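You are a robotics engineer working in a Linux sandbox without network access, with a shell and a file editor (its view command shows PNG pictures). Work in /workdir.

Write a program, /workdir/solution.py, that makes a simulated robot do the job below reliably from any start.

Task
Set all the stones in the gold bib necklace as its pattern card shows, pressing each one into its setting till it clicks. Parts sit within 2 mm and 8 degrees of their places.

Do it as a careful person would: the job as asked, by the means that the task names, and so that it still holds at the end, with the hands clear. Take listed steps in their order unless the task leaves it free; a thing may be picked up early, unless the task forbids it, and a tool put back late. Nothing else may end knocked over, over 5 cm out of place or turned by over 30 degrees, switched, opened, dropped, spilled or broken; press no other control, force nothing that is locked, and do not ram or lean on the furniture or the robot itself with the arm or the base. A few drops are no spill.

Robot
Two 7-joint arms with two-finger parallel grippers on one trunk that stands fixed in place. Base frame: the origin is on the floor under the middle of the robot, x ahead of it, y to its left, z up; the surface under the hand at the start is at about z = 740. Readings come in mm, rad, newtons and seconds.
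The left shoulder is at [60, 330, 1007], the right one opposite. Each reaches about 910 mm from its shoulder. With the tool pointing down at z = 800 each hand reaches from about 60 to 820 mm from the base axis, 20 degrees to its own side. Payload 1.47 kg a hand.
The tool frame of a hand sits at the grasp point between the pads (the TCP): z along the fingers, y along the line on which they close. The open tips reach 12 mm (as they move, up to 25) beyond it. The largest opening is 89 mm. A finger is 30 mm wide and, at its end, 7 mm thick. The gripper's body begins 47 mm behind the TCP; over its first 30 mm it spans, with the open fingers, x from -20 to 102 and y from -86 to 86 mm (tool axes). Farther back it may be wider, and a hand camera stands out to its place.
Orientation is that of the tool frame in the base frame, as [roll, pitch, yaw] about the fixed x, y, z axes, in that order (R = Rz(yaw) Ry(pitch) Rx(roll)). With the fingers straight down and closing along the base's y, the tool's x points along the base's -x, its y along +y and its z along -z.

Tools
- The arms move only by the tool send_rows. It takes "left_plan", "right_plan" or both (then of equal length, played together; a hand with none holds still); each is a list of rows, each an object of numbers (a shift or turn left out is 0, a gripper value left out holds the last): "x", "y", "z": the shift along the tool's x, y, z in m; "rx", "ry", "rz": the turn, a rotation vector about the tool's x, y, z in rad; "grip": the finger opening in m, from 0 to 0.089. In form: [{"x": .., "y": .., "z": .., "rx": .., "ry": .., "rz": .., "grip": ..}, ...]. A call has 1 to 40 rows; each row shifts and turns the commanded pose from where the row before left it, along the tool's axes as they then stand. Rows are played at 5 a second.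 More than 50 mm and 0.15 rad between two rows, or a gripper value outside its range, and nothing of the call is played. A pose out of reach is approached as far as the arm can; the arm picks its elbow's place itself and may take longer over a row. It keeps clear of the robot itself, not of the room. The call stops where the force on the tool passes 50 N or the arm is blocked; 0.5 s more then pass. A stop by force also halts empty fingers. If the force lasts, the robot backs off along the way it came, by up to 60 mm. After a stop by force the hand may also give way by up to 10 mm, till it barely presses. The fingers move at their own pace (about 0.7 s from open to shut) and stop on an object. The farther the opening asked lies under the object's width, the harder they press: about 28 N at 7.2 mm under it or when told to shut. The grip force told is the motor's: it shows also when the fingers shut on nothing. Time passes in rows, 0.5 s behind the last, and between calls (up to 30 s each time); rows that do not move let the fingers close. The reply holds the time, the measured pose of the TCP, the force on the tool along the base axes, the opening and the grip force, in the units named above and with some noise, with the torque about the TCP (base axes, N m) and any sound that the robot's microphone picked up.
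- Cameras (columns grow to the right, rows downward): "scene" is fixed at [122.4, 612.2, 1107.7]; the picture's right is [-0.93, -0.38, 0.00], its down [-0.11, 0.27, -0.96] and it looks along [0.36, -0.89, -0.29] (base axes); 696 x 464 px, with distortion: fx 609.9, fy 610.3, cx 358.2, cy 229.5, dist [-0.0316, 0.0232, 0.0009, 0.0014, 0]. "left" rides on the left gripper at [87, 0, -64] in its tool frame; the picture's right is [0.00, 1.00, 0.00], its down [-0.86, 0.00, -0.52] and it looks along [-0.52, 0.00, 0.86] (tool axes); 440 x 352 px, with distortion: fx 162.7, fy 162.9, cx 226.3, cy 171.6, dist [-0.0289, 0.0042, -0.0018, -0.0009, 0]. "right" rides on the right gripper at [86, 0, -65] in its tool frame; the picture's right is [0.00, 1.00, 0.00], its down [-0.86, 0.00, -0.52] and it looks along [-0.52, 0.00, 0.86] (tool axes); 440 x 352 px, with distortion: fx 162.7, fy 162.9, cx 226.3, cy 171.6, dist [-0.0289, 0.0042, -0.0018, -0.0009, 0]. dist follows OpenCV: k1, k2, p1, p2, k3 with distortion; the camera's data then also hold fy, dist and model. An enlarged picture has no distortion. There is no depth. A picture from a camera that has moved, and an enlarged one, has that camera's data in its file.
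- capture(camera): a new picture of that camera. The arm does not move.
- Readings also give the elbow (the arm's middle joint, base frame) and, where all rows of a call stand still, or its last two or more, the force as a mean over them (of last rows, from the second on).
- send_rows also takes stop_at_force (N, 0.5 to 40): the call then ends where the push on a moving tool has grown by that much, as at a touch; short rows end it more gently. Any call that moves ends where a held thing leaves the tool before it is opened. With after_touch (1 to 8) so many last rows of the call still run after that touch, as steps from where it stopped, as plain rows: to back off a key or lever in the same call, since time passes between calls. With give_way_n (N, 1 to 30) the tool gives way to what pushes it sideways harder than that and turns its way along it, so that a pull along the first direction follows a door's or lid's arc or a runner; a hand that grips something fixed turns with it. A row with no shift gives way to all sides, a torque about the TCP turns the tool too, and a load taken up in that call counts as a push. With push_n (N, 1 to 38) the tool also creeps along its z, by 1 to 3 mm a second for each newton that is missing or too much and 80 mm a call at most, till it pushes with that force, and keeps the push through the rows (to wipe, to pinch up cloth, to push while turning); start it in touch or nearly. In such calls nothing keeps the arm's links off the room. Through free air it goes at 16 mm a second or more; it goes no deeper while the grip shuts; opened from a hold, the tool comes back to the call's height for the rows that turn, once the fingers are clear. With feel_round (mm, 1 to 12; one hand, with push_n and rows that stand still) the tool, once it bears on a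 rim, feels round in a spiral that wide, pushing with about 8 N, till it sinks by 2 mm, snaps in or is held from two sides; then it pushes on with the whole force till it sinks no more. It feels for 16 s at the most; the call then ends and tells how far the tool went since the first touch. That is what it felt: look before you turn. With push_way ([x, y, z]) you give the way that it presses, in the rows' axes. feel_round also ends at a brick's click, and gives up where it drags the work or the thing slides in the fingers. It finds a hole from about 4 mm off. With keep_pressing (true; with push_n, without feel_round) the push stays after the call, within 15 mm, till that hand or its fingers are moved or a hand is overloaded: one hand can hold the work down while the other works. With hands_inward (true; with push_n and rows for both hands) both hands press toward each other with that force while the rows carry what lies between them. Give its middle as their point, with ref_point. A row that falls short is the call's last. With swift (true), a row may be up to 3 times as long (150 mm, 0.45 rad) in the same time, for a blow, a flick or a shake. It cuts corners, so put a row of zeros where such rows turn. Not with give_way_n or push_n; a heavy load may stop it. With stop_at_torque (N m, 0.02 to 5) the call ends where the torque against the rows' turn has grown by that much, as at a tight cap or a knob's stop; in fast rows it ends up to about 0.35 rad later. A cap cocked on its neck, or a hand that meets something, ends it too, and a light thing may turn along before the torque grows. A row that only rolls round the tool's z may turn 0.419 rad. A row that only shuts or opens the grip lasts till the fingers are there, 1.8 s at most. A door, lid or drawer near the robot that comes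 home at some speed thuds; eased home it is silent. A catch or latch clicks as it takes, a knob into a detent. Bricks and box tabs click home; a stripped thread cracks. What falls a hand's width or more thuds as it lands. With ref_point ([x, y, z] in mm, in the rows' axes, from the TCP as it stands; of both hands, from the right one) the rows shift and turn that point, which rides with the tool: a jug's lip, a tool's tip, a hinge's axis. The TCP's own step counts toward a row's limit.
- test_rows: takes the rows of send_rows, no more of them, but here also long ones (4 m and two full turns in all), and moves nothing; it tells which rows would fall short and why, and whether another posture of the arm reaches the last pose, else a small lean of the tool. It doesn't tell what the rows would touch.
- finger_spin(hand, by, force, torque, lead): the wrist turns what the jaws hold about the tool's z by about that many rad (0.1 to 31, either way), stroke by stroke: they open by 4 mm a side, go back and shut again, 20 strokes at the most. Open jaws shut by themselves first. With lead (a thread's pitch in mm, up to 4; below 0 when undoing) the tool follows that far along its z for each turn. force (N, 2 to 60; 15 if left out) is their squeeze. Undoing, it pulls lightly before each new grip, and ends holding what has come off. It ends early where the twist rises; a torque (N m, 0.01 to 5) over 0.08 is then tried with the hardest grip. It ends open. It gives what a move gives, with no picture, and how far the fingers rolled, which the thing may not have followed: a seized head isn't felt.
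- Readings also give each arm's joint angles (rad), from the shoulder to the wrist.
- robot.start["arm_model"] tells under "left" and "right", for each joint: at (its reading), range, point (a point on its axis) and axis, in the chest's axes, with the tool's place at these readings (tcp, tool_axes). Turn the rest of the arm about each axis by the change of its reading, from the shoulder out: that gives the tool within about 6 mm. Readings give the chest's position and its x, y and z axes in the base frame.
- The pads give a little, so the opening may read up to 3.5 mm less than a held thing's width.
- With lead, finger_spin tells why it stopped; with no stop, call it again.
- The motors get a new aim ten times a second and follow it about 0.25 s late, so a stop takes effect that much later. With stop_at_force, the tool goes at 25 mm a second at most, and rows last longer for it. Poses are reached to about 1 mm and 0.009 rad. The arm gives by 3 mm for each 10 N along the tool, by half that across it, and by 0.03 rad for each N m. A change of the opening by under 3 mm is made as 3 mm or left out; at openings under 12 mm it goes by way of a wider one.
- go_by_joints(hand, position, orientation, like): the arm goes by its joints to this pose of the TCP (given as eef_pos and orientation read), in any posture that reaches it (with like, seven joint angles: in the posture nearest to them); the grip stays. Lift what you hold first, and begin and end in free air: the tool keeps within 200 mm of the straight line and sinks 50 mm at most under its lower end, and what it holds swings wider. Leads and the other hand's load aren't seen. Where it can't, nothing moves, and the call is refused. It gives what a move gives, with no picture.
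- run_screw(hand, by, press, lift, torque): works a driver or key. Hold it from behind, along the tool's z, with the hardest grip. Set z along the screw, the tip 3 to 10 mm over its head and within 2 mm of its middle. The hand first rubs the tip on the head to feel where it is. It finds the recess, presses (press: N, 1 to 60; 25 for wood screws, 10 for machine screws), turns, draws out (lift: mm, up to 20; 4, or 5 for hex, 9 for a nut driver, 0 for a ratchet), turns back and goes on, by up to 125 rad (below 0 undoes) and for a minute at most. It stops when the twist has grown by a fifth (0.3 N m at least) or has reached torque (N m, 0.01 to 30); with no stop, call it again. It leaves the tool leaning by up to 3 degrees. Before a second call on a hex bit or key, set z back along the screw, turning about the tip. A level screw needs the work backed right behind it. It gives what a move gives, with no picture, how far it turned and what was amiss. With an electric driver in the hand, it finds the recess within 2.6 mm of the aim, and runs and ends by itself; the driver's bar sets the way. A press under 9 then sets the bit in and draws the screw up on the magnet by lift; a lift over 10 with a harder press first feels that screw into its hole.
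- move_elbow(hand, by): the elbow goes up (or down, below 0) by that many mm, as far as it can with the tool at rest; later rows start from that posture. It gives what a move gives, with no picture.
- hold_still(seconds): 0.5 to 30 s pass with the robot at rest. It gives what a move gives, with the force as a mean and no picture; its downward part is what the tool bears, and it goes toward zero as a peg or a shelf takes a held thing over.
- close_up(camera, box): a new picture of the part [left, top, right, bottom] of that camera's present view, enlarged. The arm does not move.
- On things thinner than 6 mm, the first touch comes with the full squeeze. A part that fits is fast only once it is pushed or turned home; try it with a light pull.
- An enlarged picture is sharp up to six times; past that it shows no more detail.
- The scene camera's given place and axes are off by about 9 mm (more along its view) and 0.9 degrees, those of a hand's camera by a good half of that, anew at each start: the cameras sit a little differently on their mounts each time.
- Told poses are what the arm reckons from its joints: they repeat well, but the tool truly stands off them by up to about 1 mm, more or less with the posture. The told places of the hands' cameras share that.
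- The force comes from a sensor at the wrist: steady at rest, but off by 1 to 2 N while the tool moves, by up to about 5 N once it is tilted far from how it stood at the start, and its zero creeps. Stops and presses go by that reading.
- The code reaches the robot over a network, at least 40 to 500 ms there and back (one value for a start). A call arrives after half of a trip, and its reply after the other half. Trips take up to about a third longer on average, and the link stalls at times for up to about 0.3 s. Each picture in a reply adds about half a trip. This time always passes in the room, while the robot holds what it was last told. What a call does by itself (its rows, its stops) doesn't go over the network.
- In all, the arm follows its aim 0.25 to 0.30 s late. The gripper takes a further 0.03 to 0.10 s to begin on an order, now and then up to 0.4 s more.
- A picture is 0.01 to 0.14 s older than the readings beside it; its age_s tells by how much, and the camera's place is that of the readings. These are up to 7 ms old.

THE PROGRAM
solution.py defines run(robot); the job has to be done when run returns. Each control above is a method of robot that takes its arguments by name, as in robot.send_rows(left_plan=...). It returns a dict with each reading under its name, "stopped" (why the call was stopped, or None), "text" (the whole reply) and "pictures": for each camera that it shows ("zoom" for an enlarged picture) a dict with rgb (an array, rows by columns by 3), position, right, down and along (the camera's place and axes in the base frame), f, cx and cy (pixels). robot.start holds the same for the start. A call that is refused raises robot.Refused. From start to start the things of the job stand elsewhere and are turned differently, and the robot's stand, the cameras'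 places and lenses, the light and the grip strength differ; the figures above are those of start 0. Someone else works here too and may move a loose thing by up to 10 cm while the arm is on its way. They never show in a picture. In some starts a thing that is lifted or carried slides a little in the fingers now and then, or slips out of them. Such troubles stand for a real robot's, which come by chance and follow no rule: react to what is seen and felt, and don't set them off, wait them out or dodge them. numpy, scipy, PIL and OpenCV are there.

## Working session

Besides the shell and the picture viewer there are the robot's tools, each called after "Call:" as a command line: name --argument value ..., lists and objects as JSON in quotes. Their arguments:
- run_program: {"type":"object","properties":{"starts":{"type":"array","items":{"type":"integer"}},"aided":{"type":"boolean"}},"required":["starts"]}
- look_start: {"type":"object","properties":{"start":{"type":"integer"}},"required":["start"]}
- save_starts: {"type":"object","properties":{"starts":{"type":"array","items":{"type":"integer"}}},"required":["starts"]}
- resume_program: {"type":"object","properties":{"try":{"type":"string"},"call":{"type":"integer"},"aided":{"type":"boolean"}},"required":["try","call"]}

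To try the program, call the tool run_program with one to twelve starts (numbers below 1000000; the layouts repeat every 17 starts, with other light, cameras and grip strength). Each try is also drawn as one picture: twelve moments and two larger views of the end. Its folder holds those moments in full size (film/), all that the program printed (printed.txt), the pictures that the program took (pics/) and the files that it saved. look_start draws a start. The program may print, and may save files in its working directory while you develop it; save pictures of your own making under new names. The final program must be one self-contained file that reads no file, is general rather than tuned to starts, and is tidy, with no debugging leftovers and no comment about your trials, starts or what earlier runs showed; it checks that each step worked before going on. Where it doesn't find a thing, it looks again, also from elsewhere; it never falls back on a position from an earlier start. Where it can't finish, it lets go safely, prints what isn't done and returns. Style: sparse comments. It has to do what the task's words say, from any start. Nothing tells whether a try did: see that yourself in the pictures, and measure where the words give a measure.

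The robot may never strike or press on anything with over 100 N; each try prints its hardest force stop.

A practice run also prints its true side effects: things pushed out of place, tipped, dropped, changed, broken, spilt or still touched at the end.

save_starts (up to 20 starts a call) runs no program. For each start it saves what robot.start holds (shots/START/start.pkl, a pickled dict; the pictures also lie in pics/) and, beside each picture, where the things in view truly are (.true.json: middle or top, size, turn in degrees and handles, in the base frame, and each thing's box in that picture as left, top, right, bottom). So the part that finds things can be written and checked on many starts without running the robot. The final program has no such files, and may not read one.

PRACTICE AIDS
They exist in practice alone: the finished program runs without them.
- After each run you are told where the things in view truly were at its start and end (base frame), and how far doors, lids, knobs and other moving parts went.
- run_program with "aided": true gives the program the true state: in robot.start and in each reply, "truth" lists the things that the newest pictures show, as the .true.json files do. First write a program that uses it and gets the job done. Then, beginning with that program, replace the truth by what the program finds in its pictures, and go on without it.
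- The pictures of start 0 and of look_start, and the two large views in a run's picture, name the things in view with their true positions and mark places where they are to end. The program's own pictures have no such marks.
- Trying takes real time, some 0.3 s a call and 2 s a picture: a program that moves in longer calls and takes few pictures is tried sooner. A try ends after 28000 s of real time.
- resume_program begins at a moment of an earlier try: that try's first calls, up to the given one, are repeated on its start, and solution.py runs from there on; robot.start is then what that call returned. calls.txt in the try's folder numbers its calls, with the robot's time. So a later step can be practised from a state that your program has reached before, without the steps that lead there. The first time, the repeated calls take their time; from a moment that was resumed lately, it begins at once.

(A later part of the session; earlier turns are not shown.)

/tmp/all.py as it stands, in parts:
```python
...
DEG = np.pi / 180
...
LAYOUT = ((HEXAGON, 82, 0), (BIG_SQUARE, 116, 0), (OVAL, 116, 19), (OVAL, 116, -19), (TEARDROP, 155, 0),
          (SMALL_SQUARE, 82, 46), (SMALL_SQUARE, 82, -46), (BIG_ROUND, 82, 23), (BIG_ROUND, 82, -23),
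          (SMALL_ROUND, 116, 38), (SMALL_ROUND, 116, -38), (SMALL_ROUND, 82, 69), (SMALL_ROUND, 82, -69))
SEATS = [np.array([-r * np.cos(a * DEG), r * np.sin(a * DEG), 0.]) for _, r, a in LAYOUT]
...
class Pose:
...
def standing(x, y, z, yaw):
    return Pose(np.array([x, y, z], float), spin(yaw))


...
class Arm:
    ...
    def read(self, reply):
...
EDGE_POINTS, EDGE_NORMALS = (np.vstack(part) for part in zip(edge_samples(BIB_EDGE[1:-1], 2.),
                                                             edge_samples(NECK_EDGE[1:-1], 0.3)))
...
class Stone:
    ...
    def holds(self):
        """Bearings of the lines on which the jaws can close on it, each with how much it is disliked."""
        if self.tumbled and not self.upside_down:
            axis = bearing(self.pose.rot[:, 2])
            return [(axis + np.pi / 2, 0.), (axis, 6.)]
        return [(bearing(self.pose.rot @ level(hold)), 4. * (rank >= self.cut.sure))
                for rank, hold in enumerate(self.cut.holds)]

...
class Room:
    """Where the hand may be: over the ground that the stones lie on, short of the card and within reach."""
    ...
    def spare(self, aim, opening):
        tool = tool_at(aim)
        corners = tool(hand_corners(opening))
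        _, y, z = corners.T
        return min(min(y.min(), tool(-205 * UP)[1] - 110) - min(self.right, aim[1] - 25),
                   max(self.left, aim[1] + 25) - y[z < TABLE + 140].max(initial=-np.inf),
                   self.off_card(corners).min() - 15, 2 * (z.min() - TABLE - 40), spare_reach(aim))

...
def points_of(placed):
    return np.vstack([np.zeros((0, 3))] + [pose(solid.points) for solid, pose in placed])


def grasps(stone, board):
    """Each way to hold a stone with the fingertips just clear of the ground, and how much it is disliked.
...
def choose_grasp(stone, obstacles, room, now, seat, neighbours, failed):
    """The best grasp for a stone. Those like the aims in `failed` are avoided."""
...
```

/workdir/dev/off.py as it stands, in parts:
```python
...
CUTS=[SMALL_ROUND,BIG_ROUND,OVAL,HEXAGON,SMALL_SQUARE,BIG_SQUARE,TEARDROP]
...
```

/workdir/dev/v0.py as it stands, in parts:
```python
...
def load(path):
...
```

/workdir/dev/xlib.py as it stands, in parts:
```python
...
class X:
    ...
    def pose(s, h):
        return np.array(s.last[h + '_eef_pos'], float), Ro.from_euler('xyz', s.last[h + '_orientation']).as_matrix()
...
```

Call:
run_program --starts '[147,150,157,163,139,155,160,144]'

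```text
start 147: the program ran to its end; ended at 1646 s after 1004 calls; force stops 1, the hardest at 50 N; side effects: none; picture: runs/018_start147/film.png
truly, at the start (base frame, mm): teardrop stone middle [636.0, -362.0, 750.0], turned -95.0 degrees; square stone middle [568.0, -4.0, 750.0], turned -89.0 degrees; hexagon stone middle [581.0, -407.0, 750.0], turned -95.0 degrees; oval stone middle [467.0, 44.0, 750.0], turned -89.0 degrees; oval stone middle [681.0, -416.0, 750.0], turned -95.0 degrees; round stone middle [518.0, -5.0, 750.0], turned -89.0 degrees; round stone middle [735.0, -371.0, 750.0], turned -95.0 degrees; round stone middle [586.0, -357.0, 750.0], turned -95.0 degrees; round stone middle [617.0, 47.0, 750.0], turned -89.0 degrees; square stone middle [567.0, 46.0, 750.0], turned -89.0 degrees; square stone middle [631.0, -412.0, 750.0], turned -95.0 degrees; round stone middle [685.0, -367.0, 750.0], turned -95.0 degrees; round stone middle [468.0, -6.0, 750.0], turned -89.0 degrees; yarn peg middle [552.0, 135.0, 801.0], turned -90.0 degrees; winding handle middle [504.0, 135.0, 778.0], turned -90.0 degrees; yarn peg middle [600.0, 135.0, 801.0], turned -90.0 degrees
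truly, at the end (base frame, mm): teardrop stone middle [641.0, -174.0, 768.0], turned 0.0 degrees; square stone middle [556.0, -170.0, 769.0], turned -93.0 degrees; hexagon stone middle [590.0, -172.0, 769.0], turned -92.0 degrees; oval stone middle [560.0, -208.0, 769.0], turned -93.0 degrees; oval stone middle [564.0, -133.0, 769.0], turned -93.0 degrees; round stone middle [595.0, -204.0, 769.0], turned -93.0 degrees; round stone middle [598.0, -140.0, 769.0], turned -90.0 degrees; round stone middle [577.0, -243.0, 769.0], turned -93.0 degrees; round stone middle [584.0, -100.0, 769.0], turned -92.0 degrees; square stone middle [618.0, -114.0, 769.0], turned -93.0 degrees; square stone middle [612.0, -232.0, 769.0], turned -93.0 degrees; round stone middle [639.0, -251.0, 769.0], turned -93.0 degrees; round stone middle [646.0, -98.0, 769.0], turned -92.0 degrees; bib necklace middle [618.0, -173.0, 763.0], turned -93.0 degrees; stone tray middle [546.0, 37.0, 744.0], turned -94.0 degrees; stone tray middle [660.0, -389.0, 744.0], turned -95.0 degrees
Not set: the teardrop stone at [-155.    0.] on the bib
calls 1005 clock 1645.8 elbow y -335.0 -145.9 cpu 294

start 150: the program ran to its end; ended at 1550 s after 949 calls; force stops 0; side effects: none; picture: runs/018_start150/film.png
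truly, at the start (base frame, mm): teardrop stone middle [498.0, -442.0, 750.0], turned -103.0 degrees; square stone middle [541.0, -111.0, 750.0], turned -89.0 degrees; hexagon stone middle [438.0, -479.0, 750.0], turned -103.0 degrees; oval stone middle [441.0, -63.0, 750.0], turned -89.0 degrees; oval stone middle [535.0, -502.0, 750.0], turned -103.0 degrees; round stone middle [491.0, -112.0, 750.0], turned -89.0 degrees; round stone middle [595.0, -464.0, 750.0], turned -103.0 degrees; round stone middle [449.0, -430.0, 750.0], turned -103.0 degrees; round stone middle [591.0, -60.0, 750.0], turned -89.0 degrees; square stone middle [541.0, -61.0, 750.0], turned -89.0 degrees; square stone middle [487.0, -490.0, 750.0], turned -103.0 degrees; round stone middle [547.0, -453.0, 750.0], turned -103.0 degrees; round stone middle [441.0, -113.0, 750.0], turned -89.0 degrees; yarn peg middle [552.0, 35.0, 801.0], turned -90.0 degrees; winding handle middle [504.0, 35.0, 778.0], turned -90.0 degrees; yarn peg middle [600.0, 35.0, 801.0], turned -90.0 degrees
truly, at the end (base frame, mm): teardrop stone middle [641.0, -275.0, 768.0], turned 0.0 degrees; square stone middle [555.0, -275.0, 769.0], turned -89.0 degrees; hexagon stone middle [589.0, -275.0, 769.0], turned -89.0 degrees; oval stone middle [560.0, -238.0, 769.0], turned -90.0 degrees; oval stone middle [561.0, -313.0, 769.0], turned 91.0 degrees; round stone middle [595.0, -243.0, 769.0], turned -90.0 degrees; round stone middle [595.0, -307.0, 769.0], turned -112.0 degrees; round stone middle [580.0, -347.0, 769.0], turned 158.0 degrees; round stone middle [578.0, -204.0, 769.0], turned -89.0 degrees; square stone middle [614.0, -334.0, 769.0], turned -89.0 degrees; square stone middle [613.0, -216.0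, 769.0], turned 1.0 degrees; round stone middle [642.0, -351.0, 769.0], turned -112.0 degrees; round stone middle [640.0, -198.0, 769.0], turned -89.0 degrees; bib necklace middle [617.0, -275.0, 763.0], turned -89.0 degrees; stone tray middle [517.0, -86.0, 744.0], turned -89.0 degrees; stone tray middle [518.0, -472.0, 744.0], turned -103.0 degrees
Not set: the teardrop stone at [-155.    0.] on the bib
calls 950 clock 1549.9 elbow y -379.2 -155.9 cpu 237

start 157: the program ran to its end; ended at 2115 s after 1496 calls; force stops 0; side effects: stone white b on the floor; picture: runs/018_start157/film.png
truly, at the start (base frame, mm): teardrop stone middle [588.0, -334.0, 750.0], turned -90.0 degrees; square stone middle [641.0, -8.0, 750.0], turned -84.0 degrees; hexagon stone middle [538.0, -384.0, 750.0], turned -90.0 degrees; oval stone middle [537.0, 32.0, 750.0], turned -84.0 degrees; oval stone middle [638.0, -384.0, 750.0], turned -90.0 degrees; round stone middle [592.0, -13.0, 750.0], turned -84.0 degrees; round stone middle [688.0, -335.0, 750.0], turned -90.0 degrees; round stone middle [538.0, -334.0, 750.0], turned -90.0 degrees; round stone middle [686.0, 47.0, 750.0], turned -84.0 degrees; square stone middle [636.0, 42.0, 750.0], turned -84.0 degrees; square stone middle [588.0, -384.0, 750.0], turned -90.0 degrees; round stone middle [638.0, -334.0, 750.0], turned -90.0 degrees; round stone middle [542.0, -18.0, 750.0], turned -84.0 degrees; winding handle middle [554.0, 135.0, 778.0], turned -90.0 degrees; yarn peg middle [602.0, 135.0, 801.0], turned -90.0 degrees; yarn peg middle [650.0, 135.0, 801.0], turned -90.0 degrees
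truly, at the end (base frame, mm): teardrop stone middle [687.0, -174.0, 768.0], turned 0.0 degrees; square stone middle [601.0, -170.0, 769.0], turned -94.0 degrees; hexagon stone middle [635.0, -172.0, 769.0], turned -94.0 degrees; oval stone middle [605.0, -208.0, 769.0], turned -93.0 degrees; oval stone middle [610.0, -132.0, 769.0], turned -93.0 degrees; round stone middle [639.0, -204.0, 769.0], turned -94.0 degrees; round stone middle [643.0, -140.0, 769.0], turned -94.0 degrees; round stone middle [630.0, -100.0, 769.0], turned -94.0 degrees; round stone middle [621.0, -242.0, 769.0], turned -93.0 degrees; square stone middle [656.0, -232.0, 769.0], turned -4.0 degrees; square stone middle [663.0, -114.0, 769.0], turned -94.0 degrees; round stone middle [692.0, -98.0, 769.0], turned -155.0 degrees; round stone middle [516.0, -317.0, 6.0], turned 96.0 degrees; bib necklace middle [663.0, -173.0, 763.0], turned -94.0 degrees; stone tray middle [616.0, 15.0, 744.0], turned -84.0 degrees; stone tray middle [616.0, -360.0, 744.0], turned -90.0 degrees
Not set: the teardrop stone at [-155.    0.] on the bib
Not set: the small round stone at [-29. -77.] on the bib
calls 1497 clock 2115.1 elbow y -337.9 -139.1 cpu 644

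start 163: the program ran to its end; ended at 2022 s after 1005 calls; force stops 0; side effects: none; picture: runs/018_start163/film.png
truly, at the start (base frame, mm): teardrop stone middle [494.0, -374.0, 750.0], turned -86.0 degrees; square stone middle [579.0, -8.0, 750.0], turned -95.0 degrees; hexagon stone middle [448.0, -428.0, 750.0], turned -86.0 degrees; oval stone middle [484.0, 50.0, 750.0], turned -95.0 degrees; oval stone middle [547.0, -420.0, 750.0], turned -86.0 degrees; round stone middle [530.0, -4.0, 750.0], turned -95.0 degrees; round stone middle [593.0, -366.0, 750.0], turned -86.0 degrees; round stone middle [444.0, -378.0, 750.0], turned -86.0 degrees; round stone middle [633.0, 38.0, 750.0], turned -95.0 degrees; square stone middle [583.0, 42.0, 750.0], turned -95.0 degrees; square stone middle [498.0, -424.0, 750.0], turned -86.0 degrees; round stone middle [543.0, -370.0, 750.0], turned -86.0 degrees; round stone middle [480.0, 0.0, 750.0], turned -95.0 degrees; stone tray middle [521.0, -397.0, 744.0], turned -86.0 degrees; winding handle middle [504.0, 135.0, 778.0], turned -90.0 degrees; yarn peg middle [552.0, 135.0, 801.0], turned -90.0 degrees
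truly, at the end (base frame, mm): teardrop stone middle [515.0, -165.0, 769.0], turned -95.0 degrees; square stone middle [553.0, -169.0, 769.0], turned -95.0 degrees; hexagon stone middle [587.0, -172.0, 769.0], turned -95.0 degrees; oval stone middle [563.0, -132.0, 769.0], turned -95.0 degrees; oval stone middle [634.0, -136.0, 766.0], turned 161.0 degrees; round stone middle [591.0, -204.0, 769.0], turned -95.0 degrees; round stone middle [597.0, -140.0, 769.0], turned -95.0 degrees; round stone middle [572.0, -242.0, 769.0], turned 152.0 degrees; round stone middle [584.0, -100.0, 769.0], turned -94.0 degrees; square stone middle [607.0, -233.0, 769.0], turned -95.0 degrees; square stone middle [617.0, -115.0, 769.0], turned -94.0 degrees; round stone middle [633.0, -253.0, 769.0], turned -96.0 degrees; round stone middle [646.0, -100.0, 769.0], turned -94.0 degrees; bib necklace middle [616.0, -174.0, 763.0], turned -95.0 degrees; stone tray middle [557.0, 20.0, 744.0], turned -95.0 degrees; stone tray middle [521.0, -397.0, 744.0], turned -86.0 degrees
Not set: the oval stone at [-110.  -38.] on the bib
calls 1006 clock 2021.4 elbow y -339.0 -133.0 cpu 270

start 139: the program ran to its end; ended at 1415 s after 877 calls; force stops 0; side effects: none; picture: runs/018_start139/film.png
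truly, at the start (base frame, mm): teardrop stone middle [511.0, -434.0, 750.0], turned -92.0 degrees; square stone middle [524.0, -100.0, 750.0], turned -84.0 degrees; hexagon stone middle [460.0, -482.0, 750.0], turned -92.0 degrees; oval stone middle [420.0, -60.0, 750.0], turned -84.0 degrees; oval stone middle [559.0, -486.0, 750.0], turned -92.0 degrees; round stone middle [474.0, -105.0, 750.0], turned -84.0 degrees; round stone middle [611.0, -438.0, 750.0], turned -92.0 degrees; round stone middle [462.0, -432.0, 750.0], turned -92.0 degrees; round stone middle [569.0, -45.0, 750.0], turned -84.0 degrees; square stone middle [519.0, -50.0, 750.0], turned -84.0 degrees; square stone middle [510.0, -484.0, 750.0], turned -92.0 degrees; round stone middle [561.0, -436.0, 750.0], turned -92.0 degrees; round stone middle [425.0, -110.0, 750.0], turned -84.0 degrees; yarn peg middle [502.0, 35.0, 801.0], turned -90.0 degrees; yarn peg middle [550.0, 35.0, 801.0], turned -90.0 degrees; winding handle middle [454.0, 35.0, 778.0], turned -90.0 degrees
truly, at the end (base frame, mm): teardrop stone middle [590.0, -276.0, 768.0], turned 180.0 degrees; square stone middle [505.0, -274.0, 769.0], turned -91.0 degrees; hexagon stone middle [539.0, -275.0, 769.0], turned -92.0 degrees; oval stone middle [512.0, -236.0, 769.0], turned -91.0 degrees; oval stone middle [510.0, -312.0, 769.0], turned 89.0 degrees; round stone middle [544.0, -307.0, 769.0], turned -92.0 degrees; round stone middle [546.0, -243.0, 769.0], turned -91.0 degrees; round stone middle [527.0, -346.0, 769.0], turned -69.0 degrees; round stone middle [531.0, -203.0, 769.0], turned -91.0 degrees; square stone middle [565.0, -216.0, 769.0], turned -91.0 degrees; square stone middle [562.0, -334.0, 769.0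], turned -91.0 degrees; round stone middle [589.0, -353.0, 769.0], turned -2.0 degrees; round stone middle [593.0, -200.0, 769.0], turned -91.0 degrees; bib necklace middle [567.0, -275.0, 763.0], turned -91.0 degrees; stone tray middle [535.0, -459.0, 744.0], turned -92.0 degrees; stone tray middle [501.0, -76.0, 744.0], turned -84.0 degrees
Not set: the teardrop stone at [-155.    0.] on the bib
calls 878 clock 1415.3 elbow y -379.0 -218.0 cpu 271

start 155: the program ran to its end; ended at 1139 s after 625 calls; force stops 0; side effects: none; picture: runs/018_start155/film.png
truly, at the start (base frame, mm): teardrop stone middle [614.0, -344.0, 750.0], turned -87.0 degrees; square stone middle [633.0, -15.0, 750.0], turned -90.0 degrees; hexagon stone middle [566.0, -396.0, 750.0], turned -87.0 degrees; oval stone middle [534.0, 36.0, 750.0], turned -90.0 degrees; oval stone middle [666.0, -392.0, 750.0], turned -87.0 degrees; round stone middle [583.0, -14.0, 750.0], turned -90.0 degrees; round stone middle [714.0, -339.0, 750.0], turned -87.0 degrees; round stone middle [564.0, -346.0, 750.0], turned -87.0 degrees; round stone middle [684.0, 35.0, 750.0], turned -90.0 degrees; square stone middle [634.0, 35.0, 750.0], turned -90.0 degrees; square stone middle [616.0, -394.0, 750.0], turned -87.0 degrees; round stone middle [664.0, -342.0, 750.0], turned -87.0 degrees; round stone middle [533.0, -14.0, 750.0], turned -90.0 degrees; winding handle middle [554.0, 135.0, 778.0], turned -90.0 degrees; yarn peg middle [602.0, 135.0, 801.0], turned -90.0 degrees; yarn peg middle [650.0, 135.0, 801.0], turned -90.0 degrees
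truly, at the end (base frame, mm): teardrop stone middle [566.0, -179.0, 769.0], turned -90.0 degrees; square stone middle [605.0, -178.0, 769.0], turned -88.0 degrees; hexagon stone middle [639.0, -177.0, 769.0], turned -89.0 degrees; oval stone middle [610.0, -140.0, 769.0], turned -89.0 degrees; oval stone middle [612.0, -215.0, 769.0], turned -89.0 degrees; round stone middle [646.0, -209.0, 769.0], turned -22.0 degrees; round stone middle [645.0, -145.0, 769.0], turned -89.0 degrees; round stone middle [628.0, -106.0, 769.0], turned -88.0 degrees; round stone middle [630.0, -249.0, 769.0], turned 46.0 degrees; square stone middle [663.0, -118.0, 769.0], turned -89.0 degrees; square stone middle [665.0, -236.0, 769.0], turned -90.0 degrees; round stone middle [693.0, -253.0, 769.0], turned -89.0 degrees; round stone middle [690.0, -100.0, 769.0], turned -88.0 degrees; bib necklace middle [667.0, -177.0, 763.0], turned -89.0 degrees; stone tray middle [615.0, 14.0, 744.0], turned -91.0 degrees; stone tray middle [645.0, -368.0, 744.0], turned -87.0 degrees
All stones are set.
calls 626 clock 1138.7 elbow y -334.0 -142.0 cpu 129

start 160: the program ran to its end; ended at 1491 s after 817 calls; force stops 0; side effects: none; picture: runs/018_start160/film.png
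truly, at the start (base frame, mm): teardrop stone middle [571.0, -442.0, 750.0], turned -88.0 degrees; square stone middle [627.0, -106.0, 750.0], turned -92.0 degrees; hexagon stone middle [523.0, -494.0, 750.0], turned -88.0 degrees; oval stone middle [529.0, -52.0, 750.0], turned -92.0 degrees; oval stone middle [623.0, -491.0, 750.0], turned -88.0 degrees; round stone middle [577.0, -104.0, 750.0], turned -92.0 degrees; round stone middle [671.0, -439.0, 750.0], turned -88.0 degrees; round stone middle [521.0, -444.0, 750.0], turned -88.0 degrees; round stone middle [679.0, -58.0, 750.0], turned -92.0 degrees; square stone middle [629.0, -56.0, 750.0], turned -92.0 degrees; square stone middle [573.0, -492.0, 750.0], turned -88.0 degrees; round stone middle [621.0, -441.0, 750.0], turned -88.0 degrees; round stone middle [527.0, -102.0, 750.0], turned -92.0 degrees; yarn peg middle [602.0, 35.0, 801.0], turned -90.0 degrees; winding handle middle [554.0, 35.0, 778.0], turned -90.0 degrees; yarn peg middle [650.0, 35.0, 801.0], turned -90.0 degrees
truly, at the end (base frame, mm): teardrop stone middle [566.0, -272.0, 769.0], turned -91.0 degrees; square stone middle [605.0, -272.0, 769.0], turned -91.0 degrees; hexagon stone middle [639.0, -273.0, 769.0], turned -91.0 degrees; oval stone middle [611.0, -310.0, 769.0], turned -91.0 degrees; oval stone middle [612.0, -235.0, 769.0], turned 89.0 degrees; round stone middle [645.0, -305.0, 769.0], turned -91.0 degrees; round stone middle [646.0, -241.0, 769.0], turned -92.0 degrees; round stone middle [628.0, -344.0, 769.0], turned -92.0 degrees; round stone middle [631.0, -201.0, 769.0], turned -91.0 degrees; square stone middle [663.0, -332.0, 769.0], turned -91.0 degrees; square stone middle [665.0, -214.0, 769.0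], turned -89.0 degrees; round stone middle [690.0, -351.0, 769.0], turned 89.0 degrees; round stone middle [693.0, -197.0, 769.0], turned -90.0 degrees; bib necklace middle [667.0, -274.0, 763.0], turned -91.0 degrees; stone tray middle [599.0, -468.0, 744.0], turned -88.0 degrees; stone tray middle [606.0, -77.0, 744.0], turned -92.0 degrees
All stones are set.
calls 818 clock 1490.8 elbow y -381.1 -161.9 cpu 218

start 144: the program ran to its end; ended at 1681 s after 923 calls; force stops 0; side effects: none; picture: runs/018_start144/film.png
truly, at the start (base frame, mm): teardrop stone middle [489.0, -344.0, 750.0], turned -101.0 degrees; square stone middle [539.0, -11.0, 750.0], turned -89.0 degrees; hexagon stone middle [431.0, -384.0, 750.0], turned -101.0 degrees; oval stone middle [439.0, 38.0, 750.0], turned -89.0 degrees; oval stone middle [529.0, -403.0, 750.0], turned -101.0 degrees; round stone middle [489.0, -12.0, 750.0], turned -89.0 degrees; round stone middle [587.0, -363.0, 750.0], turned -101.0 degrees; round stone middle [440.0, -335.0, 750.0], turned -101.0 degrees; round stone middle [589.0, 39.0, 750.0], turned -89.0 degrees; square stone middle [539.0, 39.0, 750.0], turned -89.0 degrees; square stone middle [480.0, -393.0, 750.0], turned -101.0 degrees; round stone middle [538.0, -354.0, 750.0], turned -101.0 degrees; round stone middle [439.0, -12.0, 750.0], turned -89.0 degrees; yarn peg middle [502.0, 135.0, 801.0], turned -90.0 degrees; winding handle middle [454.0, 135.0, 778.0], turned -90.0 degrees; yarn peg middle [550.0, 135.0, 801.0], turned -90.0 degrees
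truly, at the end (base frame, mm): teardrop stone middle [590.0, -175.0, 768.0], turned 0.0 degrees; square stone middle [505.0, -171.0, 769.0], turned -93.0 degrees; hexagon stone middle [539.0, -173.0, 769.0], turned 148.0 degrees; oval stone middle [510.0, -209.0, 769.0], turned -93.0 degrees; oval stone middle [513.0, -134.0, 769.0], turned -93.0 degrees; round stone middle [544.0, -205.0, 769.0], turned -93.0 degrees; round stone middle [547.0, -141.0, 769.0], turned -91.0 degrees; round stone middle [533.0, -101.0, 769.0], turned -92.0 degrees; round stone middle [526.0, -244.0, 769.0], turned -93.0 degrees; square stone middle [567.0, -115.0, 769.0], turned -93.0 degrees; square stone middle [561.0, -233.0, 769.0], turned -93.0 degrees; round stone middle [588.0, -252.0, 769.0], turned -93.0 degrees; round stone middle [595.0, -99.0, 769.0], turned -92.0 degrees; bib necklace middle [567.0, -174.0, 763.0], turned -93.0 degrees; stone tray middle [516.0, 15.0, 744.0], turned -90.0 degrees; stone tray middle [509.0, -373.0, 744.0], turned -101.0 degrees
Not set: the teardrop stone at [-155.    0.] on the bib
calls 924 clock 1680.9 elbow y -341.0 -170.0 cpu 224
```

```bash
cd /workdir; cat dev/story.py; for s in 150; do echo == $s; grep -v "  load\|swivel\|track\|HEARD\|landed\|setting\|in hand" runs/018_start$s/notes.txt | awk '/LAID 4/{f=1} f' | head -70 | cut -c1-210; done
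```

```text
import sys,glob,pickle,numpy as np
for run in sorted(glob.glob(f'runs/{sys.argv[1]}_*')):
    N=pickle.load(open(run+'/notes.pkl','rb')); S={}; idx=None; last=None
    for n in N:
        a=n['a']
        if a[0]=='calibrated': O=a[1]
        if a[0]=='close': last=a
        if a[0]=='inspect': idx=a[1]; cur=f'({last[3][0]-O[0]:.0f},{last[3][1]-O[1]:.0f},{last[3][2]:.0f} t{last[5]:.0f} s{last[2]:.2f})' 
        if a[0]=='inspect' and a[2]<0.3 and idx in S: S[idx].append('?')
        if a[0]=='LAID': S[a[1]]=[f'{a[2]} @{n["call"]}:']
        if a[0]=='STOP' and 'held thing' in a[2]: S.setdefault(idx,[]).append(f'SLIP@{n["call"]}')
        if idx in S:
            if a[0]=='picked': S[idx].append(cur+(f'X{a[2][2]:.0f}' if a[3]>4.5 else 'MISS' if not a[7] or a[3]<-10 else f'roll{a[6]:.0f}' if a[6] else 'F' if a[5] else 'r'))
            if a[0]=='pressed': S[idx].append('SET' if a[2] else 'noclick')
    print(run)
    for i,s in S.items(): print('  ',i,' '.join(s[:9]),*(['...',len(s),s[-1]] if len(s)>9 else []))
== 150
[228 391s] LAID 4 teardrop -163 -123 True [ 509.4 -398.   786.1]
[236 399s] close teardrop 0.371 [ 574.71 -406.17  740.  ] [0.07 0.89 0.  ] 0.000
[236 399s] survey 4 {4: ([575.0, -406.0, 740.0], 0.37)}
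[238 414s] close teardrop 0.616 [ 573.99 -405.33  739.76] [-0.72  0.84 -0.24] 178.090
[238 414s] inspect 4 0.616 0.922
[244 422s] close teardrop 0.674 [ 574.92 -404.76  739.97] [ 0.18  2.41 -0.03] 179.701
[248 422s] survey 8 {4: ([575.0, -405.0, 740.0], 0.67)}
[257 437s] survey 8 {4: ([575.0, -405.0, 740.0], 0.67)}
[266 449s] survey 8 {4: ([575.0, -405.0, 740.0], 0.67)}
[268 464s] close teardrop 0.619 [ 574.6  -404.67  739.99] [-0.32  0.1  -0.01] 179.891
[268 464s] inspect 4 0.619 0.078
[270 471s] floor 14.909
[271 472s] picked [91.64  0.  ] [-0.26 -0.33 16.01] 7.886 [-4.68  0.24 32.55] False 0.000 False 0.000 7.445
[275 475s] close teardrop 0.507 [ 574.2  -405.14  739.98] [-0.41 -0.47 -0.02] 179.863
[275 475s] inspect 4 0.507 0.079
[278 484s] floor 0.787
[280 486s] picked [ 91.68 -15.  ] [ 0.07 -0.91  1.89] 0.096 [ 7.23 -0.02 18.5 ] False 0.000 True 0.000 7.367
[283 492s] set down [ 642.4 -283.5  791.4] True
[287 498s] close teardrop 0.675 [ 641.95 -273.71  759.95] [-0.52  0.65 -0.05] 179.530
[287 498s] inspect 4 0.675 0.312
[289 507s] close teardrop 0.654 [ 642.58 -274.38  759.83] [ 0.62 -0.67 -0.17] 178.619
[289 507s] inspect 4 0.654 0.230
[292 514s] picked [ 90.33 -30.  ] [-0.32 -0.59  0.22] 0.087 [ 0.61  0.32 21.1 ] False 88.000 True 0.000 3.235
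[297 526s] set down [ 640.5 -287.4  786.1] True
[303 538s] close teardrop 0.599 [ 636.94 -266.08  759.93] [-5.57 -1.72 -0.07] 90.985
[303 538s] inspect 4 0.599 0.146
[305 545s] close teardrop 0.575 [ 636.97 -266.24  759.96] [ 0.02 -0.16 -0.04] 90.642
[305 545s] inspect 4 0.575 0.113
[308 552s] picked [-6.66  0.  ] [-0.27  0.34 -0.26] 0.490 [ 0.32  5.36 19.5 ] False 0.000 True 0.000 13.582
[311 557s] set down [ 642.  -274.4  787.4] True
[317 563s] close teardrop 0.617 [ 641.98 -275.06  759.94] [-0.27 -0.39 -0.06] 90.614
[317 563s] inspect 4 0.617 0.104
[320 571s] picked [0.25 0.  ] [ 0.42 -0.24  0.26] 0.797 [-0.43  4.84 20.  ] False 0.000 True 0.000 13.589
[323 576s] set down [ 642.8 -274.6  788.5] True
[329 582s] close teardrop 0.605 [ 642.91 -274.8   759.93] [ 0.85 -0.03 -0.07] 91.058
[329 582s] inspect 4 0.605 0.113
[332 590s] picked [0.52 0.  ] [ 0.39 -0.5   0.17] 0.688 [-0.35  4.6  19.85] False 0.000 True 0.000 13.565
[335 596s] set down [ 642.4 -275.2  788.1] True
[341 602s] close teardrop 0.613 [ 642.27 -275.4   759.94] [ 0.27 -0.46 -0.06] 91.078
[341 602s] inspect 4 0.613 0.101
[344 609s] picked [0.84 0.  ] [ 0.13  0.2  -0.34] 0.683 [-0.12  5.31 19.35] False 0.000 True 0.000 13.561
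[347 614s] set down [ 642.8 -274.7  787.2] True
[353 620s] close teardrop 0.619 [ 642.07 -275.28  759.93] [ 0.06 -0.48 -0.07] 91.056
[353 620s] inspect 4 0.619 0.111
[356 630s] picked [0.45 0.  ] [0.63 0.08 0.17] 0.688 [-0.61  5.16 19.86] False 0.000 True 0.000 13.564
[359 635s] set down [ 643.  -274.7  787.9] True
[365 644s] close small square 0.491 [ 486.41 -491.74  744.  ] [-0.43 -0.58 -0.  ] 0.000
[365 644s] inspect 5 0.491 0.306
[368 649s] floor -1.097
[370 651s] picked [ 76.97 -25.  ] [ 0.15 -0.19  0.  ] 0.100 [ 9.98 -0.23 28.78] False 0.000 True 0.000 2.242
[373 665s] LAID 5 small square -118 -157 False [ 551.6 -430.5  791.1]
[382 674s] survey 4 {5: ([567.0, -462.0, 744.0], 0.43)}
[384 682s] close small square 0.738 [ 566.87 -460.9   745.09] [-0.14  1.01  1.09] 178.311
[384 682s] inspect 5 0.738 0.342
[387 690s] floor -1.387
[389 692s] picked [-46.81  25.  ] [ 0.2  -0.12 -0.49] 0.035 [-4.71 -0.04 17.9 ] False 0.000 True 0.000 6.420
[392 700s] set down [ 694.7 -282.   791. ] True
[396 705s] close small square 0.806 [ 694.45 -270.51  759.94] [ 0.5   4.67 -0.06] 179.208
[396 705s] inspect 5 0.806 0.191
[398 710s] close small square 0.676 [ 693.98 -269.62  759.77] [-0.47  0.89 -0.23] 176.780
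[398 710s] inspect 5 0.676 0.361
[401 716s] picked [-89.45 -30.  ] [-0.61 -0.02 -0.32] 0.077 [-2.39 -0.66 22.09] False 88.000 True 0.000 2.165
[407 731s] set down [ 692.1 -287.5  786.1] True
[413 741s] close small square 0.628 [ 694.34 -265.84  759.93] [ 0.3  -0.66 -0.07] 90.777
[413 741s] inspect 5 0.628 0.235
[415 746s] close small square 0.688 [ 694.16 -265.95  759.99] [-0.18 -0.11 -0.01] 90.102
[415 746s] inspect 5 0.688 0.217
[418 752s] picked [ 85.49 -25.  ] [-0.1   0.14 -0.09] 0.091 [-1.66  0.07 25.25] False 50.000 True 0.000 6.663
[421 758s] set down [ 692.6 -287.3  789.2] True
[427 769s] close small square 0.514 [ 692.45 -280.46  760.  ] [-1.63 -5.21 -0.  ] 0.000
```

```bash
cd /workdir; python3 dev/story.py 018; cat > dev/t20.py <<'EOF'
exec(open('dev/off.py').read())
run='runs/%s_start%s'%(sys.argv[1][:3],sys.argv[1][3:]); call=int(sys.argv[2])
N=pickle.load(open(run+'/notes.pkl','rb'))
for n in N:
    a=n['a']
    if a[0]=='calibrated': bib=standing(*a[1],a[2])
    if a[0]=='card': card=standing(*(bib.pos+a[1]),a[2]*DEG)
    if n['call']==call and a[0]=='close': pose=Pose(*n['pose']); cut=[c for c in CUTS if c.name==n['cut']][0]
room=Room(bib,card); room.right-=85; room.left+=85
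s=Stone(cut,pose,0,0); print(pose.rot.round(2), s.foot, s.on_board, s.holds())
obst=np.vstack([bib(EDGE_POINTS),points_of((c.setting,bib@Pose(q,np.eye(3))) for (c,*_),q in zip(LAYOUT,SEATS))])
for g,c in grasps(s,bib):
    if g.roll: print((g.aim[3:]/DEG).round(),round(c,1),round(g.slack,1),round(g.width,1),round(room.spare(g.aim,g.opening)))
g=choose_grasp(s,obst,room,np.zeros(5),bib,np.zeros((0,3)),[]); print(g)
EOF
python3 dev/t20.py 018150 317
```

```text
runs/018_start139
   3 oval @143: (-78,-159,744 t0 s0.42)r (-29,0,760 t0 s0.45)F SET
   4 teardrop @195: (-129,155,744 t94 s0.50)r (-29,-2,760 t92 s0.55)r (-29,-2,760 t93 s0.55)r (-29,-2,760 t92 s0.54)r (-30,-2,760 t93 s0.56)r (-29,-1,760 t90 s0.58)r (-29,-2,760 t91 s0.57)r (-29,-2,760 t93 s0.54)r ... 21 (-29,-2,760 t92 s0.56)r
   9 small round @389: (-47,232,744 t0 s0.48)r (-30,-1,760 t0 s0.49)F SET
   12 small round @509: (-81,-57,764 t143 s0.63)r (-28,-10,761 t177 s0.62)MISS (-34,1,760 t123 s0.47)roll50 (-28,0,760 t90 s0.57)roll50 (-29,-10,760 t0 s0.53)F SET
runs/018_start144
   0 hexagon @49: (26,-135,740 t0 s0.58)r (-30,0,760 t0 s0.56)F SET
   1 big square @108: (-18,163,744 t0 s0.56)F (-29,0,760 t0 s0.59)F SET
   2 oval @171: (-50,145,745 t91 s0.60)r (-28,2,760 t90 s0.59)roll50 (-29,-7,760 t0 s0.45)F SET
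   4 teardrop @300: (21,19,760 t179 s0.67)roll88 (-33,8,760 t91 s0.58)r (-27,-0,760 t91 s0.60)r (-28,0,760 t91 s0.58)r (-27,0,760 t91 s0.60)r (-28,-0,760 t91 s0.58)r (-28,0,760 t91 s0.59)r (-28,0,760 t91 s0.60)r ... 29 (-29,-0,760 t91 s0.57)r
runs/018_start147
   1 big square @71: (-52,127,740 t179 s0.73)r (-30,-4,760 t178 s0.72)roll88 (-29,11,760 t91 s0.55)roll50 (-33,-6,760 t0 s0.63)F SET
   2 oval @171: (11,-243,744 t0 s0.45)r (-29,2,760 t0 s0.45)F SET
   4 teardrop @287: (-161,128,740 t179 s0.65)X15 (-162,128,740 t179 s0.68)X9 (-161,129,740 t178 s0.72)X15 (-161,129,740 t178 s0.70)MISS ? (-159,138,740 t179 s0.69)r (-28,-0,760 t179 s0.69)roll88 (-33,3,760 t91 s0.57)r ... 30 (-28,1,760 t91 s0.58)r
   5 small square @442: (-101,229,744 t0 s0.47)r (24,-1,760 t0 s0.58)F SET
runs/018_start150
   3 oval @156: (-68,153,744 t89 s0.53)r (-28,0,760 t90 s0.57)roll50 (-30,-6,760 t0 s0.42)F SET
   4 teardrop @228: (-95,-130,740 t180 s0.62)X16 (-96,-130,740 t180 s0.51)r (-27,1,760 t179 s0.65)roll88 (-33,9,760 t91 s0.57)r (-28,-0,760 t91 s0.62)r (-27,0,760 t91 s0.60)r (-28,-0,760 t91 s0.61)r (-28,-0,760 t91 s0.62)r ... 29 (-29,-0,760 t91 s0.61)r
   5 small square @373: (-103,-186,745 t178 s0.74)r (24,5,760 t177 s0.68)roll88 (24,9,760 t90 s0.69)roll50 (22,-6,760 t0 s0.51)F SET
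   10 small round @588: (-111,-60,765 t0 s0.52)F (23,-2,760 t0 s0.49)F SET
runs/018_start155
   1 big square @74: (-129,148,744 t178 s0.51)X4 (-132,151,739 t135 s0.51)r (-30,-1,760 t0 s0.58)F SET
   4 teardrop @231: (-32,-150,743 t167 s0.69)r (-28,-2,760 t0 s0.51)F SET
   8 big round @403: (-100,192,744 t0 s0.47)r (-30,-1,760 t0 s0.47)F SET
   9 small round @457: (-152,-173,744 t0 s0.45)r (-29,-0,760 t0 s0.47)F SET
runs/018_start157
   4 teardrop @178: (16,128,740 t179 s0.42)r (-26,-3,760 t179 s0.64)roll88 ? (39,3,760 t91 s0.57)r (-28,-2,760 t91 s0.58)r (-28,-1,760 t91 s0.58)r (-28,-1,760 t91 s0.58)r (-28,-1,760 t91 s0.60)r ... 30 (-34,-1,760 t91 s0.59)r
   5 small square @313: (-130,-212,744 t0 s0.50)r (-4,-29,760 t0 s0.57)F SET
   11 small round @541: (-79,-162,744 t0 s0.50)r ? (-59,-122,740 t93 s0.57)r (26,2,761 t89 s0.49)roll50 (23,-10,760 t0 s0.51)F SET
   12 small round @665: (-32,-84,767 t139 s0.43)MISS ? ? ? ? (-36,-86,765 t137 s0.52)MISS ? ?
runs/018_start160
   2 oval @101: (-96,-218,744 t0 s0.46)r SLIP@121 (15,-32,760 t0 s0.47)F SET
   3 oval @281: (-38,181,744 t180 s0.59)r (-29,0,760 t177 s0.59)roll88 (-13,4,760 t90 s0.53)roll50 (-30,-8,760 t0 s0.45)F SET
   4 teardrop @369: (-12,-165,739 t144 s0.76)r (-29,3,760 t0 s0.54)F SET
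   12 small round @661: ? ? (-66,14,765 t122 s0.57)r (-30,2,760 t90 s0.57)roll50 (-31,-9,760 t0 s0.47)F SET
runs/018_start163
   2 oval @101: (-186,226,744 t0 s0.40)r (-29,-1,760 t0 s0.44)F SET
   3 oval @243: (-73,-138,740 t178 s0.58)r (-27,-0,760 t179 s0.67)r (-29,1,760 t177 s0.53)roll88 (-25,24,760 t177 s0.56)roll88 ? (-33,39,761 t179 s0.62)r (-28,1,760 t179 s0.68)r (-29,1,760 t177 s0.56)roll88 ... 28 ?
   4 teardrop @362: (-163,-73,760 t178 s0.56)roll88 ? (60,5,760 t89 s0.54)roll50 (22,-7,760 t0 s0.50)F SET
   10 small round @633: (-154,-96,760 t0 s0.49)F SET
[[ 0.88 -0.48 -0.  ]
 [-0.   -0.01  1.  ]
 [-0.48 -0.88 -0.01]] [ 641.976 -275.058  759.941] True [(np.float64(3.145939936622244), 0.0), (np.float64(1.5751436098273472), 6.0)]
[90.  0.] 0.0 -2.5 25.8 112
[90.  0.] 4.0 -2.5 25.8 112
[90.  0.] 4.0 -2.5 25.8 112
[90.  0.] 7.2 -2.5 25.8 112
[90.  0.] 7.2 -2.5 25.8 112
[90.  0.] 15.2 -2.5 25.8 112
[90.  0.] 15.2 -2.5 25.8 112
[ 90. -10.] 0.0 -2.7 25.8 97
[ 90. -10.] 4.0 -3.6 25.8 97
[ 90. -10.] 4.0 -1.9 25.8 97
[ 90. -10.] 7.2 -4.3 25.8 97
[ 90. -10.] 13.2 -1.2 25.8 97
[ 90. -10.] 9.2 -4.7 25.8 97
[ 90. -15.] 0.0 -3.7 25.8 77
[ 90. -15.] 4.0 -5.0 25.8 77
[ 90. -15.] 4.0 -2.4 25.8 77
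[ 90. -15.] 7.2 -6.0 25.8 77
[ 90. -15.] 13.2 -1.4 25.8 77
[ 90. -15.] 9.2 -6.7 25.8 77
[ 90. -20.] 0.0 -4.6 25.8 57
[ 90. -20.] 4.0 -6.3 25.8 57
[ 90. -20.] 4.0 -2.9 25.8 57
[ 90. -20.] 7.2 -7.7 25.8 57
[ 90. -20.] 13.2 -1.5 25.8 57
[ 90. -20.] 9.2 -8.5 25.8 57
[ 90. -25.] 0.0 -5.5 25.8 35
[ 90. -25.] 4.0 -7.6 25.8 35
[ 90. -25.] 4.0 -3.4 25.8 35
[ 90. -25.] 7.2 -9.3 25.8 35
[ 90. -25.] 13.2 -1.7 25.8 35
[ 90. -25.] 9.2 -10.3 25.8 35
[ 90. -30.] 0.0 -6.3 25.8 14
[ 90. -30.] 4.0 -8.8 25.8 14
[ 90. -30.] 4.0 -3.8 25.8 14
[ 90. -30.] 7.2 -10.8 25.8 14
[ 90. -30.] 13.2 -1.8 25.8 14
[ 90. -30.] 9.2 -12.1 25.8 14
Grasp(aim=array([ 641.976, -275.058,  787.941,    0.004,    0.   ]), width=np.float64(11.602820054176902), opening=np.float64(19.602820054176902), slack=np.float64(13.588581016232297), roll=0.0, final=np.False_, lift=np.float64(0.0))
```

```bash
cd /workdir; ls -d runs/01[67]_*; cat > dev/t21.py <<'EOF'
import sys,glob,pickle,numpy as np
np.set_printoptions(suppress=True,precision=1,linewidth=200)
for run in sorted(glob.glob('runs/01[3-8]_*')):
    N=pickle.load(open(run+'/notes.pkl','rb')); last=None; pend=None
    for n in N:
        a=n['a']
        if a[0]=='close' and n['cut']=='teardrop' and a[2]>0.35:
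            last=n
            if pend: print(pend,'-> t%.0f'%a[5]); pend=None
        if a[0]=='close' and n['cut']!='teardrop': last=None
        if a[0]=='STOP' and pend: pend+=' STOP '+a[2][:30]
        if a[0]=='picked' and last and 60<last['a'][5]<120:
            R=last['pose'][1]; h=np.radians(a[1][0]); f=np.array([np.cos(h),np.sin(h),0])@R
            if abs(f[2])>0.5: pend=f"{run[5:]} {n['call']} xz {np.degrees(np.arcsin(R[2,0])):.0f} head/lean {a[1]} crown {f[2]:.0f} high {a[2][2]:.1f} dw {a[3]:.1f} roll {a[6]:.0f} held {a[7]}"
EOF
python3 dev/t21.py
```

```text
runs/016_start120
runs/016_start128
runs/016_start34
runs/016_start37
runs/016_start61
runs/017_start128
runs/017_start144
runs/017_start34
runs/017_start37
runs/017_start61
015_start147 233 xz -28 head/lean [-89.9   0. ] crown -1 high 16.1 dw 7.4 roll 0 held False -> t92
015_start147 242 xz -27 head/lean [-89.9 -10. ] crown -1 high 0.0 dw -9.0 roll 0 held True -> t92
015_start157 224 xz -29 head/lean [90.5 10. ] crown -1 high 6.1 dw 7.9 roll 0 held False -> t93
015_start157 232 xz -30 head/lean [90.5 25. ] crown -1 high 2.1 dw 7.9 roll 0 held False -> t91
015_start157 278 xz -29 head/lean [90.5 10. ] crown -1 high 5.9 dw 7.9 roll 0 held False -> t93
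015_start157 285 xz -30 head/lean [90.5 20. ] crown -1 high 3.2 dw 7.9 roll 0 held False -> t91
015_start157 1007 xz -29 head/lean [90.5 10. ] crown -1 high 6.1 dw 7.9 roll 0 held False -> t93
015_start157 1015 xz -30 head/lean [90.5 25. ] crown -1 high 1.7 dw 8.5 roll 0 held False -> t90
015_start157 1058 xz -29 head/lean [90.5 10. ] crown -1 high 6.2 dw 7.9 roll 0 held False -> t93
015_start157 1068 xz -30 head/lean [90.5 20. ] crown -1 high 2.7 dw 8.0 roll 0 held False -> t90
015_start157 1156 xz -30 head/lean [90.5 25. ] crown -1 high 1.9 dw 7.9 roll 0 held False -> t92
015_start157 1211 xz -29 head/lean [90.5 10. ] crown -1 high 5.9 dw 7.9 roll 0 held False -> t93
015_start157 1221 xz -30 head/lean [90.5 20. ] crown -1 high 2.3 dw 8.0 roll 0 held False -> t93
015_start157 1229 xz -30 head/lean [90.5 25. ] crown -1 high 1.3 dw 7.9 roll 0 held False -> t91
015_start157 1311 xz -29 head/lean [90.5 10. ] crown -1 high 6.1 dw 7.9 roll 0 held False -> t93
015_start157 1321 xz -30 head/lean [90.5 25. ] crown -1 high 1.1 dw 8.0 roll 0 held False -> t92
015_start160 346 xz 78 head/lean [ 85. -25.] crown 1 high 0.0 dw 0.1 roll 50 held True -> t0
016_start34 87 xz -29 head/lean [-90.7 -20. ] crown -1 high 0.1 dw -3.0 roll 62 held True -> t179
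016_start34 136 xz 78 head/lean [-93.5 -20. ] crown -1 high -0.2 dw -0.5 roll 62 held True -> t179
016_start34 486 xz -29 head/lean [-94.8 -20. ] crown -1 high 1.0 dw -3.0 roll 62 held True -> t180
016_start34 563 xz -29 head/lean [-92.8 -20. ] crown -1 high 0.2 dw -3.0 roll 62 held True -> t179
016_start34 600 xz -29 head/lean [-84.7 -20. ] crown -1 high -0.0 dw -3.3 roll 62 held True -> t179
016_start34 649 xz -28 head/lean [  8.2 -20. ] crown -1 high 3.2 dw -2.8 roll 62 held True -> t179
016_start61 65 xz -18 head/lean [ 40.1 -20. ] crown -1 high 7.5 dw -4.5 roll 62 held False -> t93
016_start61 74 xz -18 head/lean [ 57.4 -20. ] crown -1 high 6.0 dw 7.6 roll 62 held False -> t92
016_start61 83 xz -18 head/lean [ 59.2 -20. ] crown -1 high 5.6 dw 8.7 roll 62 held False -> t91
016_start61 92 xz -18 head/lean [ 58.4 -20. ] crown -1 high 6.1 dw 7.6 roll 62 held False -> t91
016_start61 125 xz -17 head/lean [ 59.5 -20. ] crown -1 high 5.6 dw 8.6 roll 62 held False -> t91
016_start61 147 xz -17 head/lean [ 57.5 -20. ] crown -1 high 5.3 dw 7.6 roll 62 held False -> t92
016_start61 169 xz -16 head/lean [ 57.3 -20. ] crown -1 high 11.2 dw -8.0 roll 62 held True -> t179
016_start61 334 xz -29 head/lean [-89.8 -20. ] crown -1 high 1.1 dw -4.6 roll 62 held True -> t179
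016_start61 373 xz -29 head/lean [-94.7 -20. ] crown -1 high 1.4 dw -2.8 roll 62 held True -> t180
017_start34 59 xz -29 head/lean [ 85.5 -20. ] crown -1 high 1.0 dw -2.8 roll 62 held True -> t179
017_start34 107 xz -29 head/lean [-100.9  -20. ] crown -1 high 0.3 dw -3.0 roll 62 held True -> t180
017_start34 208 xz -29 head/lean [-95.3 -20. ] crown -1 high 0.9 dw -3.1 roll 62 held True -> t89
017_start34 236 xz -29 head/lean [-100.1  -20. ] crown -1 high 0.6 dw -3.1 roll 62 held True -> t179
017_start34 263 xz 54 head/lean [-94.2 -20. ] crown -1 high -0.4 dw -0.2 roll 62 held True -> t179
017_start34 289 xz -29 head/lean [-98. -20.] crown -1 high -0.3 dw -3.5 roll 62 held True -> t179
017_start34 330 xz -29 head/lean [-94.8 -20. ] crown -1 high 0.8 dw -3.0 roll 62 held True -> t179
017_start34 377 xz -29 head/lean [-93.4 -20. ] crown -1 high 1.1 dw -3.4 roll 62 held True -> t179
017_start34 496 xz -20 head/lean [  0.5 -20. ] crown -1 high -0.3 dw 0.7 roll 62 held True -> t180
017_start34 690 xz -26 head/lean [-12.3 -20. ] crown -1 high 0.2 dw 0.9 roll 62 held True -> t180
017_start34 729 xz -29 head/lean [34.2  0. ] crown 1 high 1.0 dw -2.7 roll 0 held True -> t94
017_start34 741 xz -29 head/lean [-85.8 -20. ] crown -1 high 0.7 dw -3.0 roll 62 held True -> t179
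017_start34 818 xz -30 head/lean [-95.1 -20. ] crown -1 high 0.9 dw -2.9 roll 62 held True -> t179
017_start61 169 xz -29 head/lean [-94.9 -20. ] crown -1 high 0.3 dw -4.3 roll 62 held True -> t179
017_start61 197 xz -29 head/lean [ 43.5 -20. ] crown -1 high 2.1 dw -2.9 roll 62 held True -> t180
017_start61 237 xz -29 head/lean [-95.2 -20. ] crown -1 high 0.6 dw -3.1 roll 62 held True -> t179
018_start163 419 xz 78 head/lean [ 92.1 -20. ] crown 1 high 0.3 dw 0.0 roll 50 held True -> t0
```

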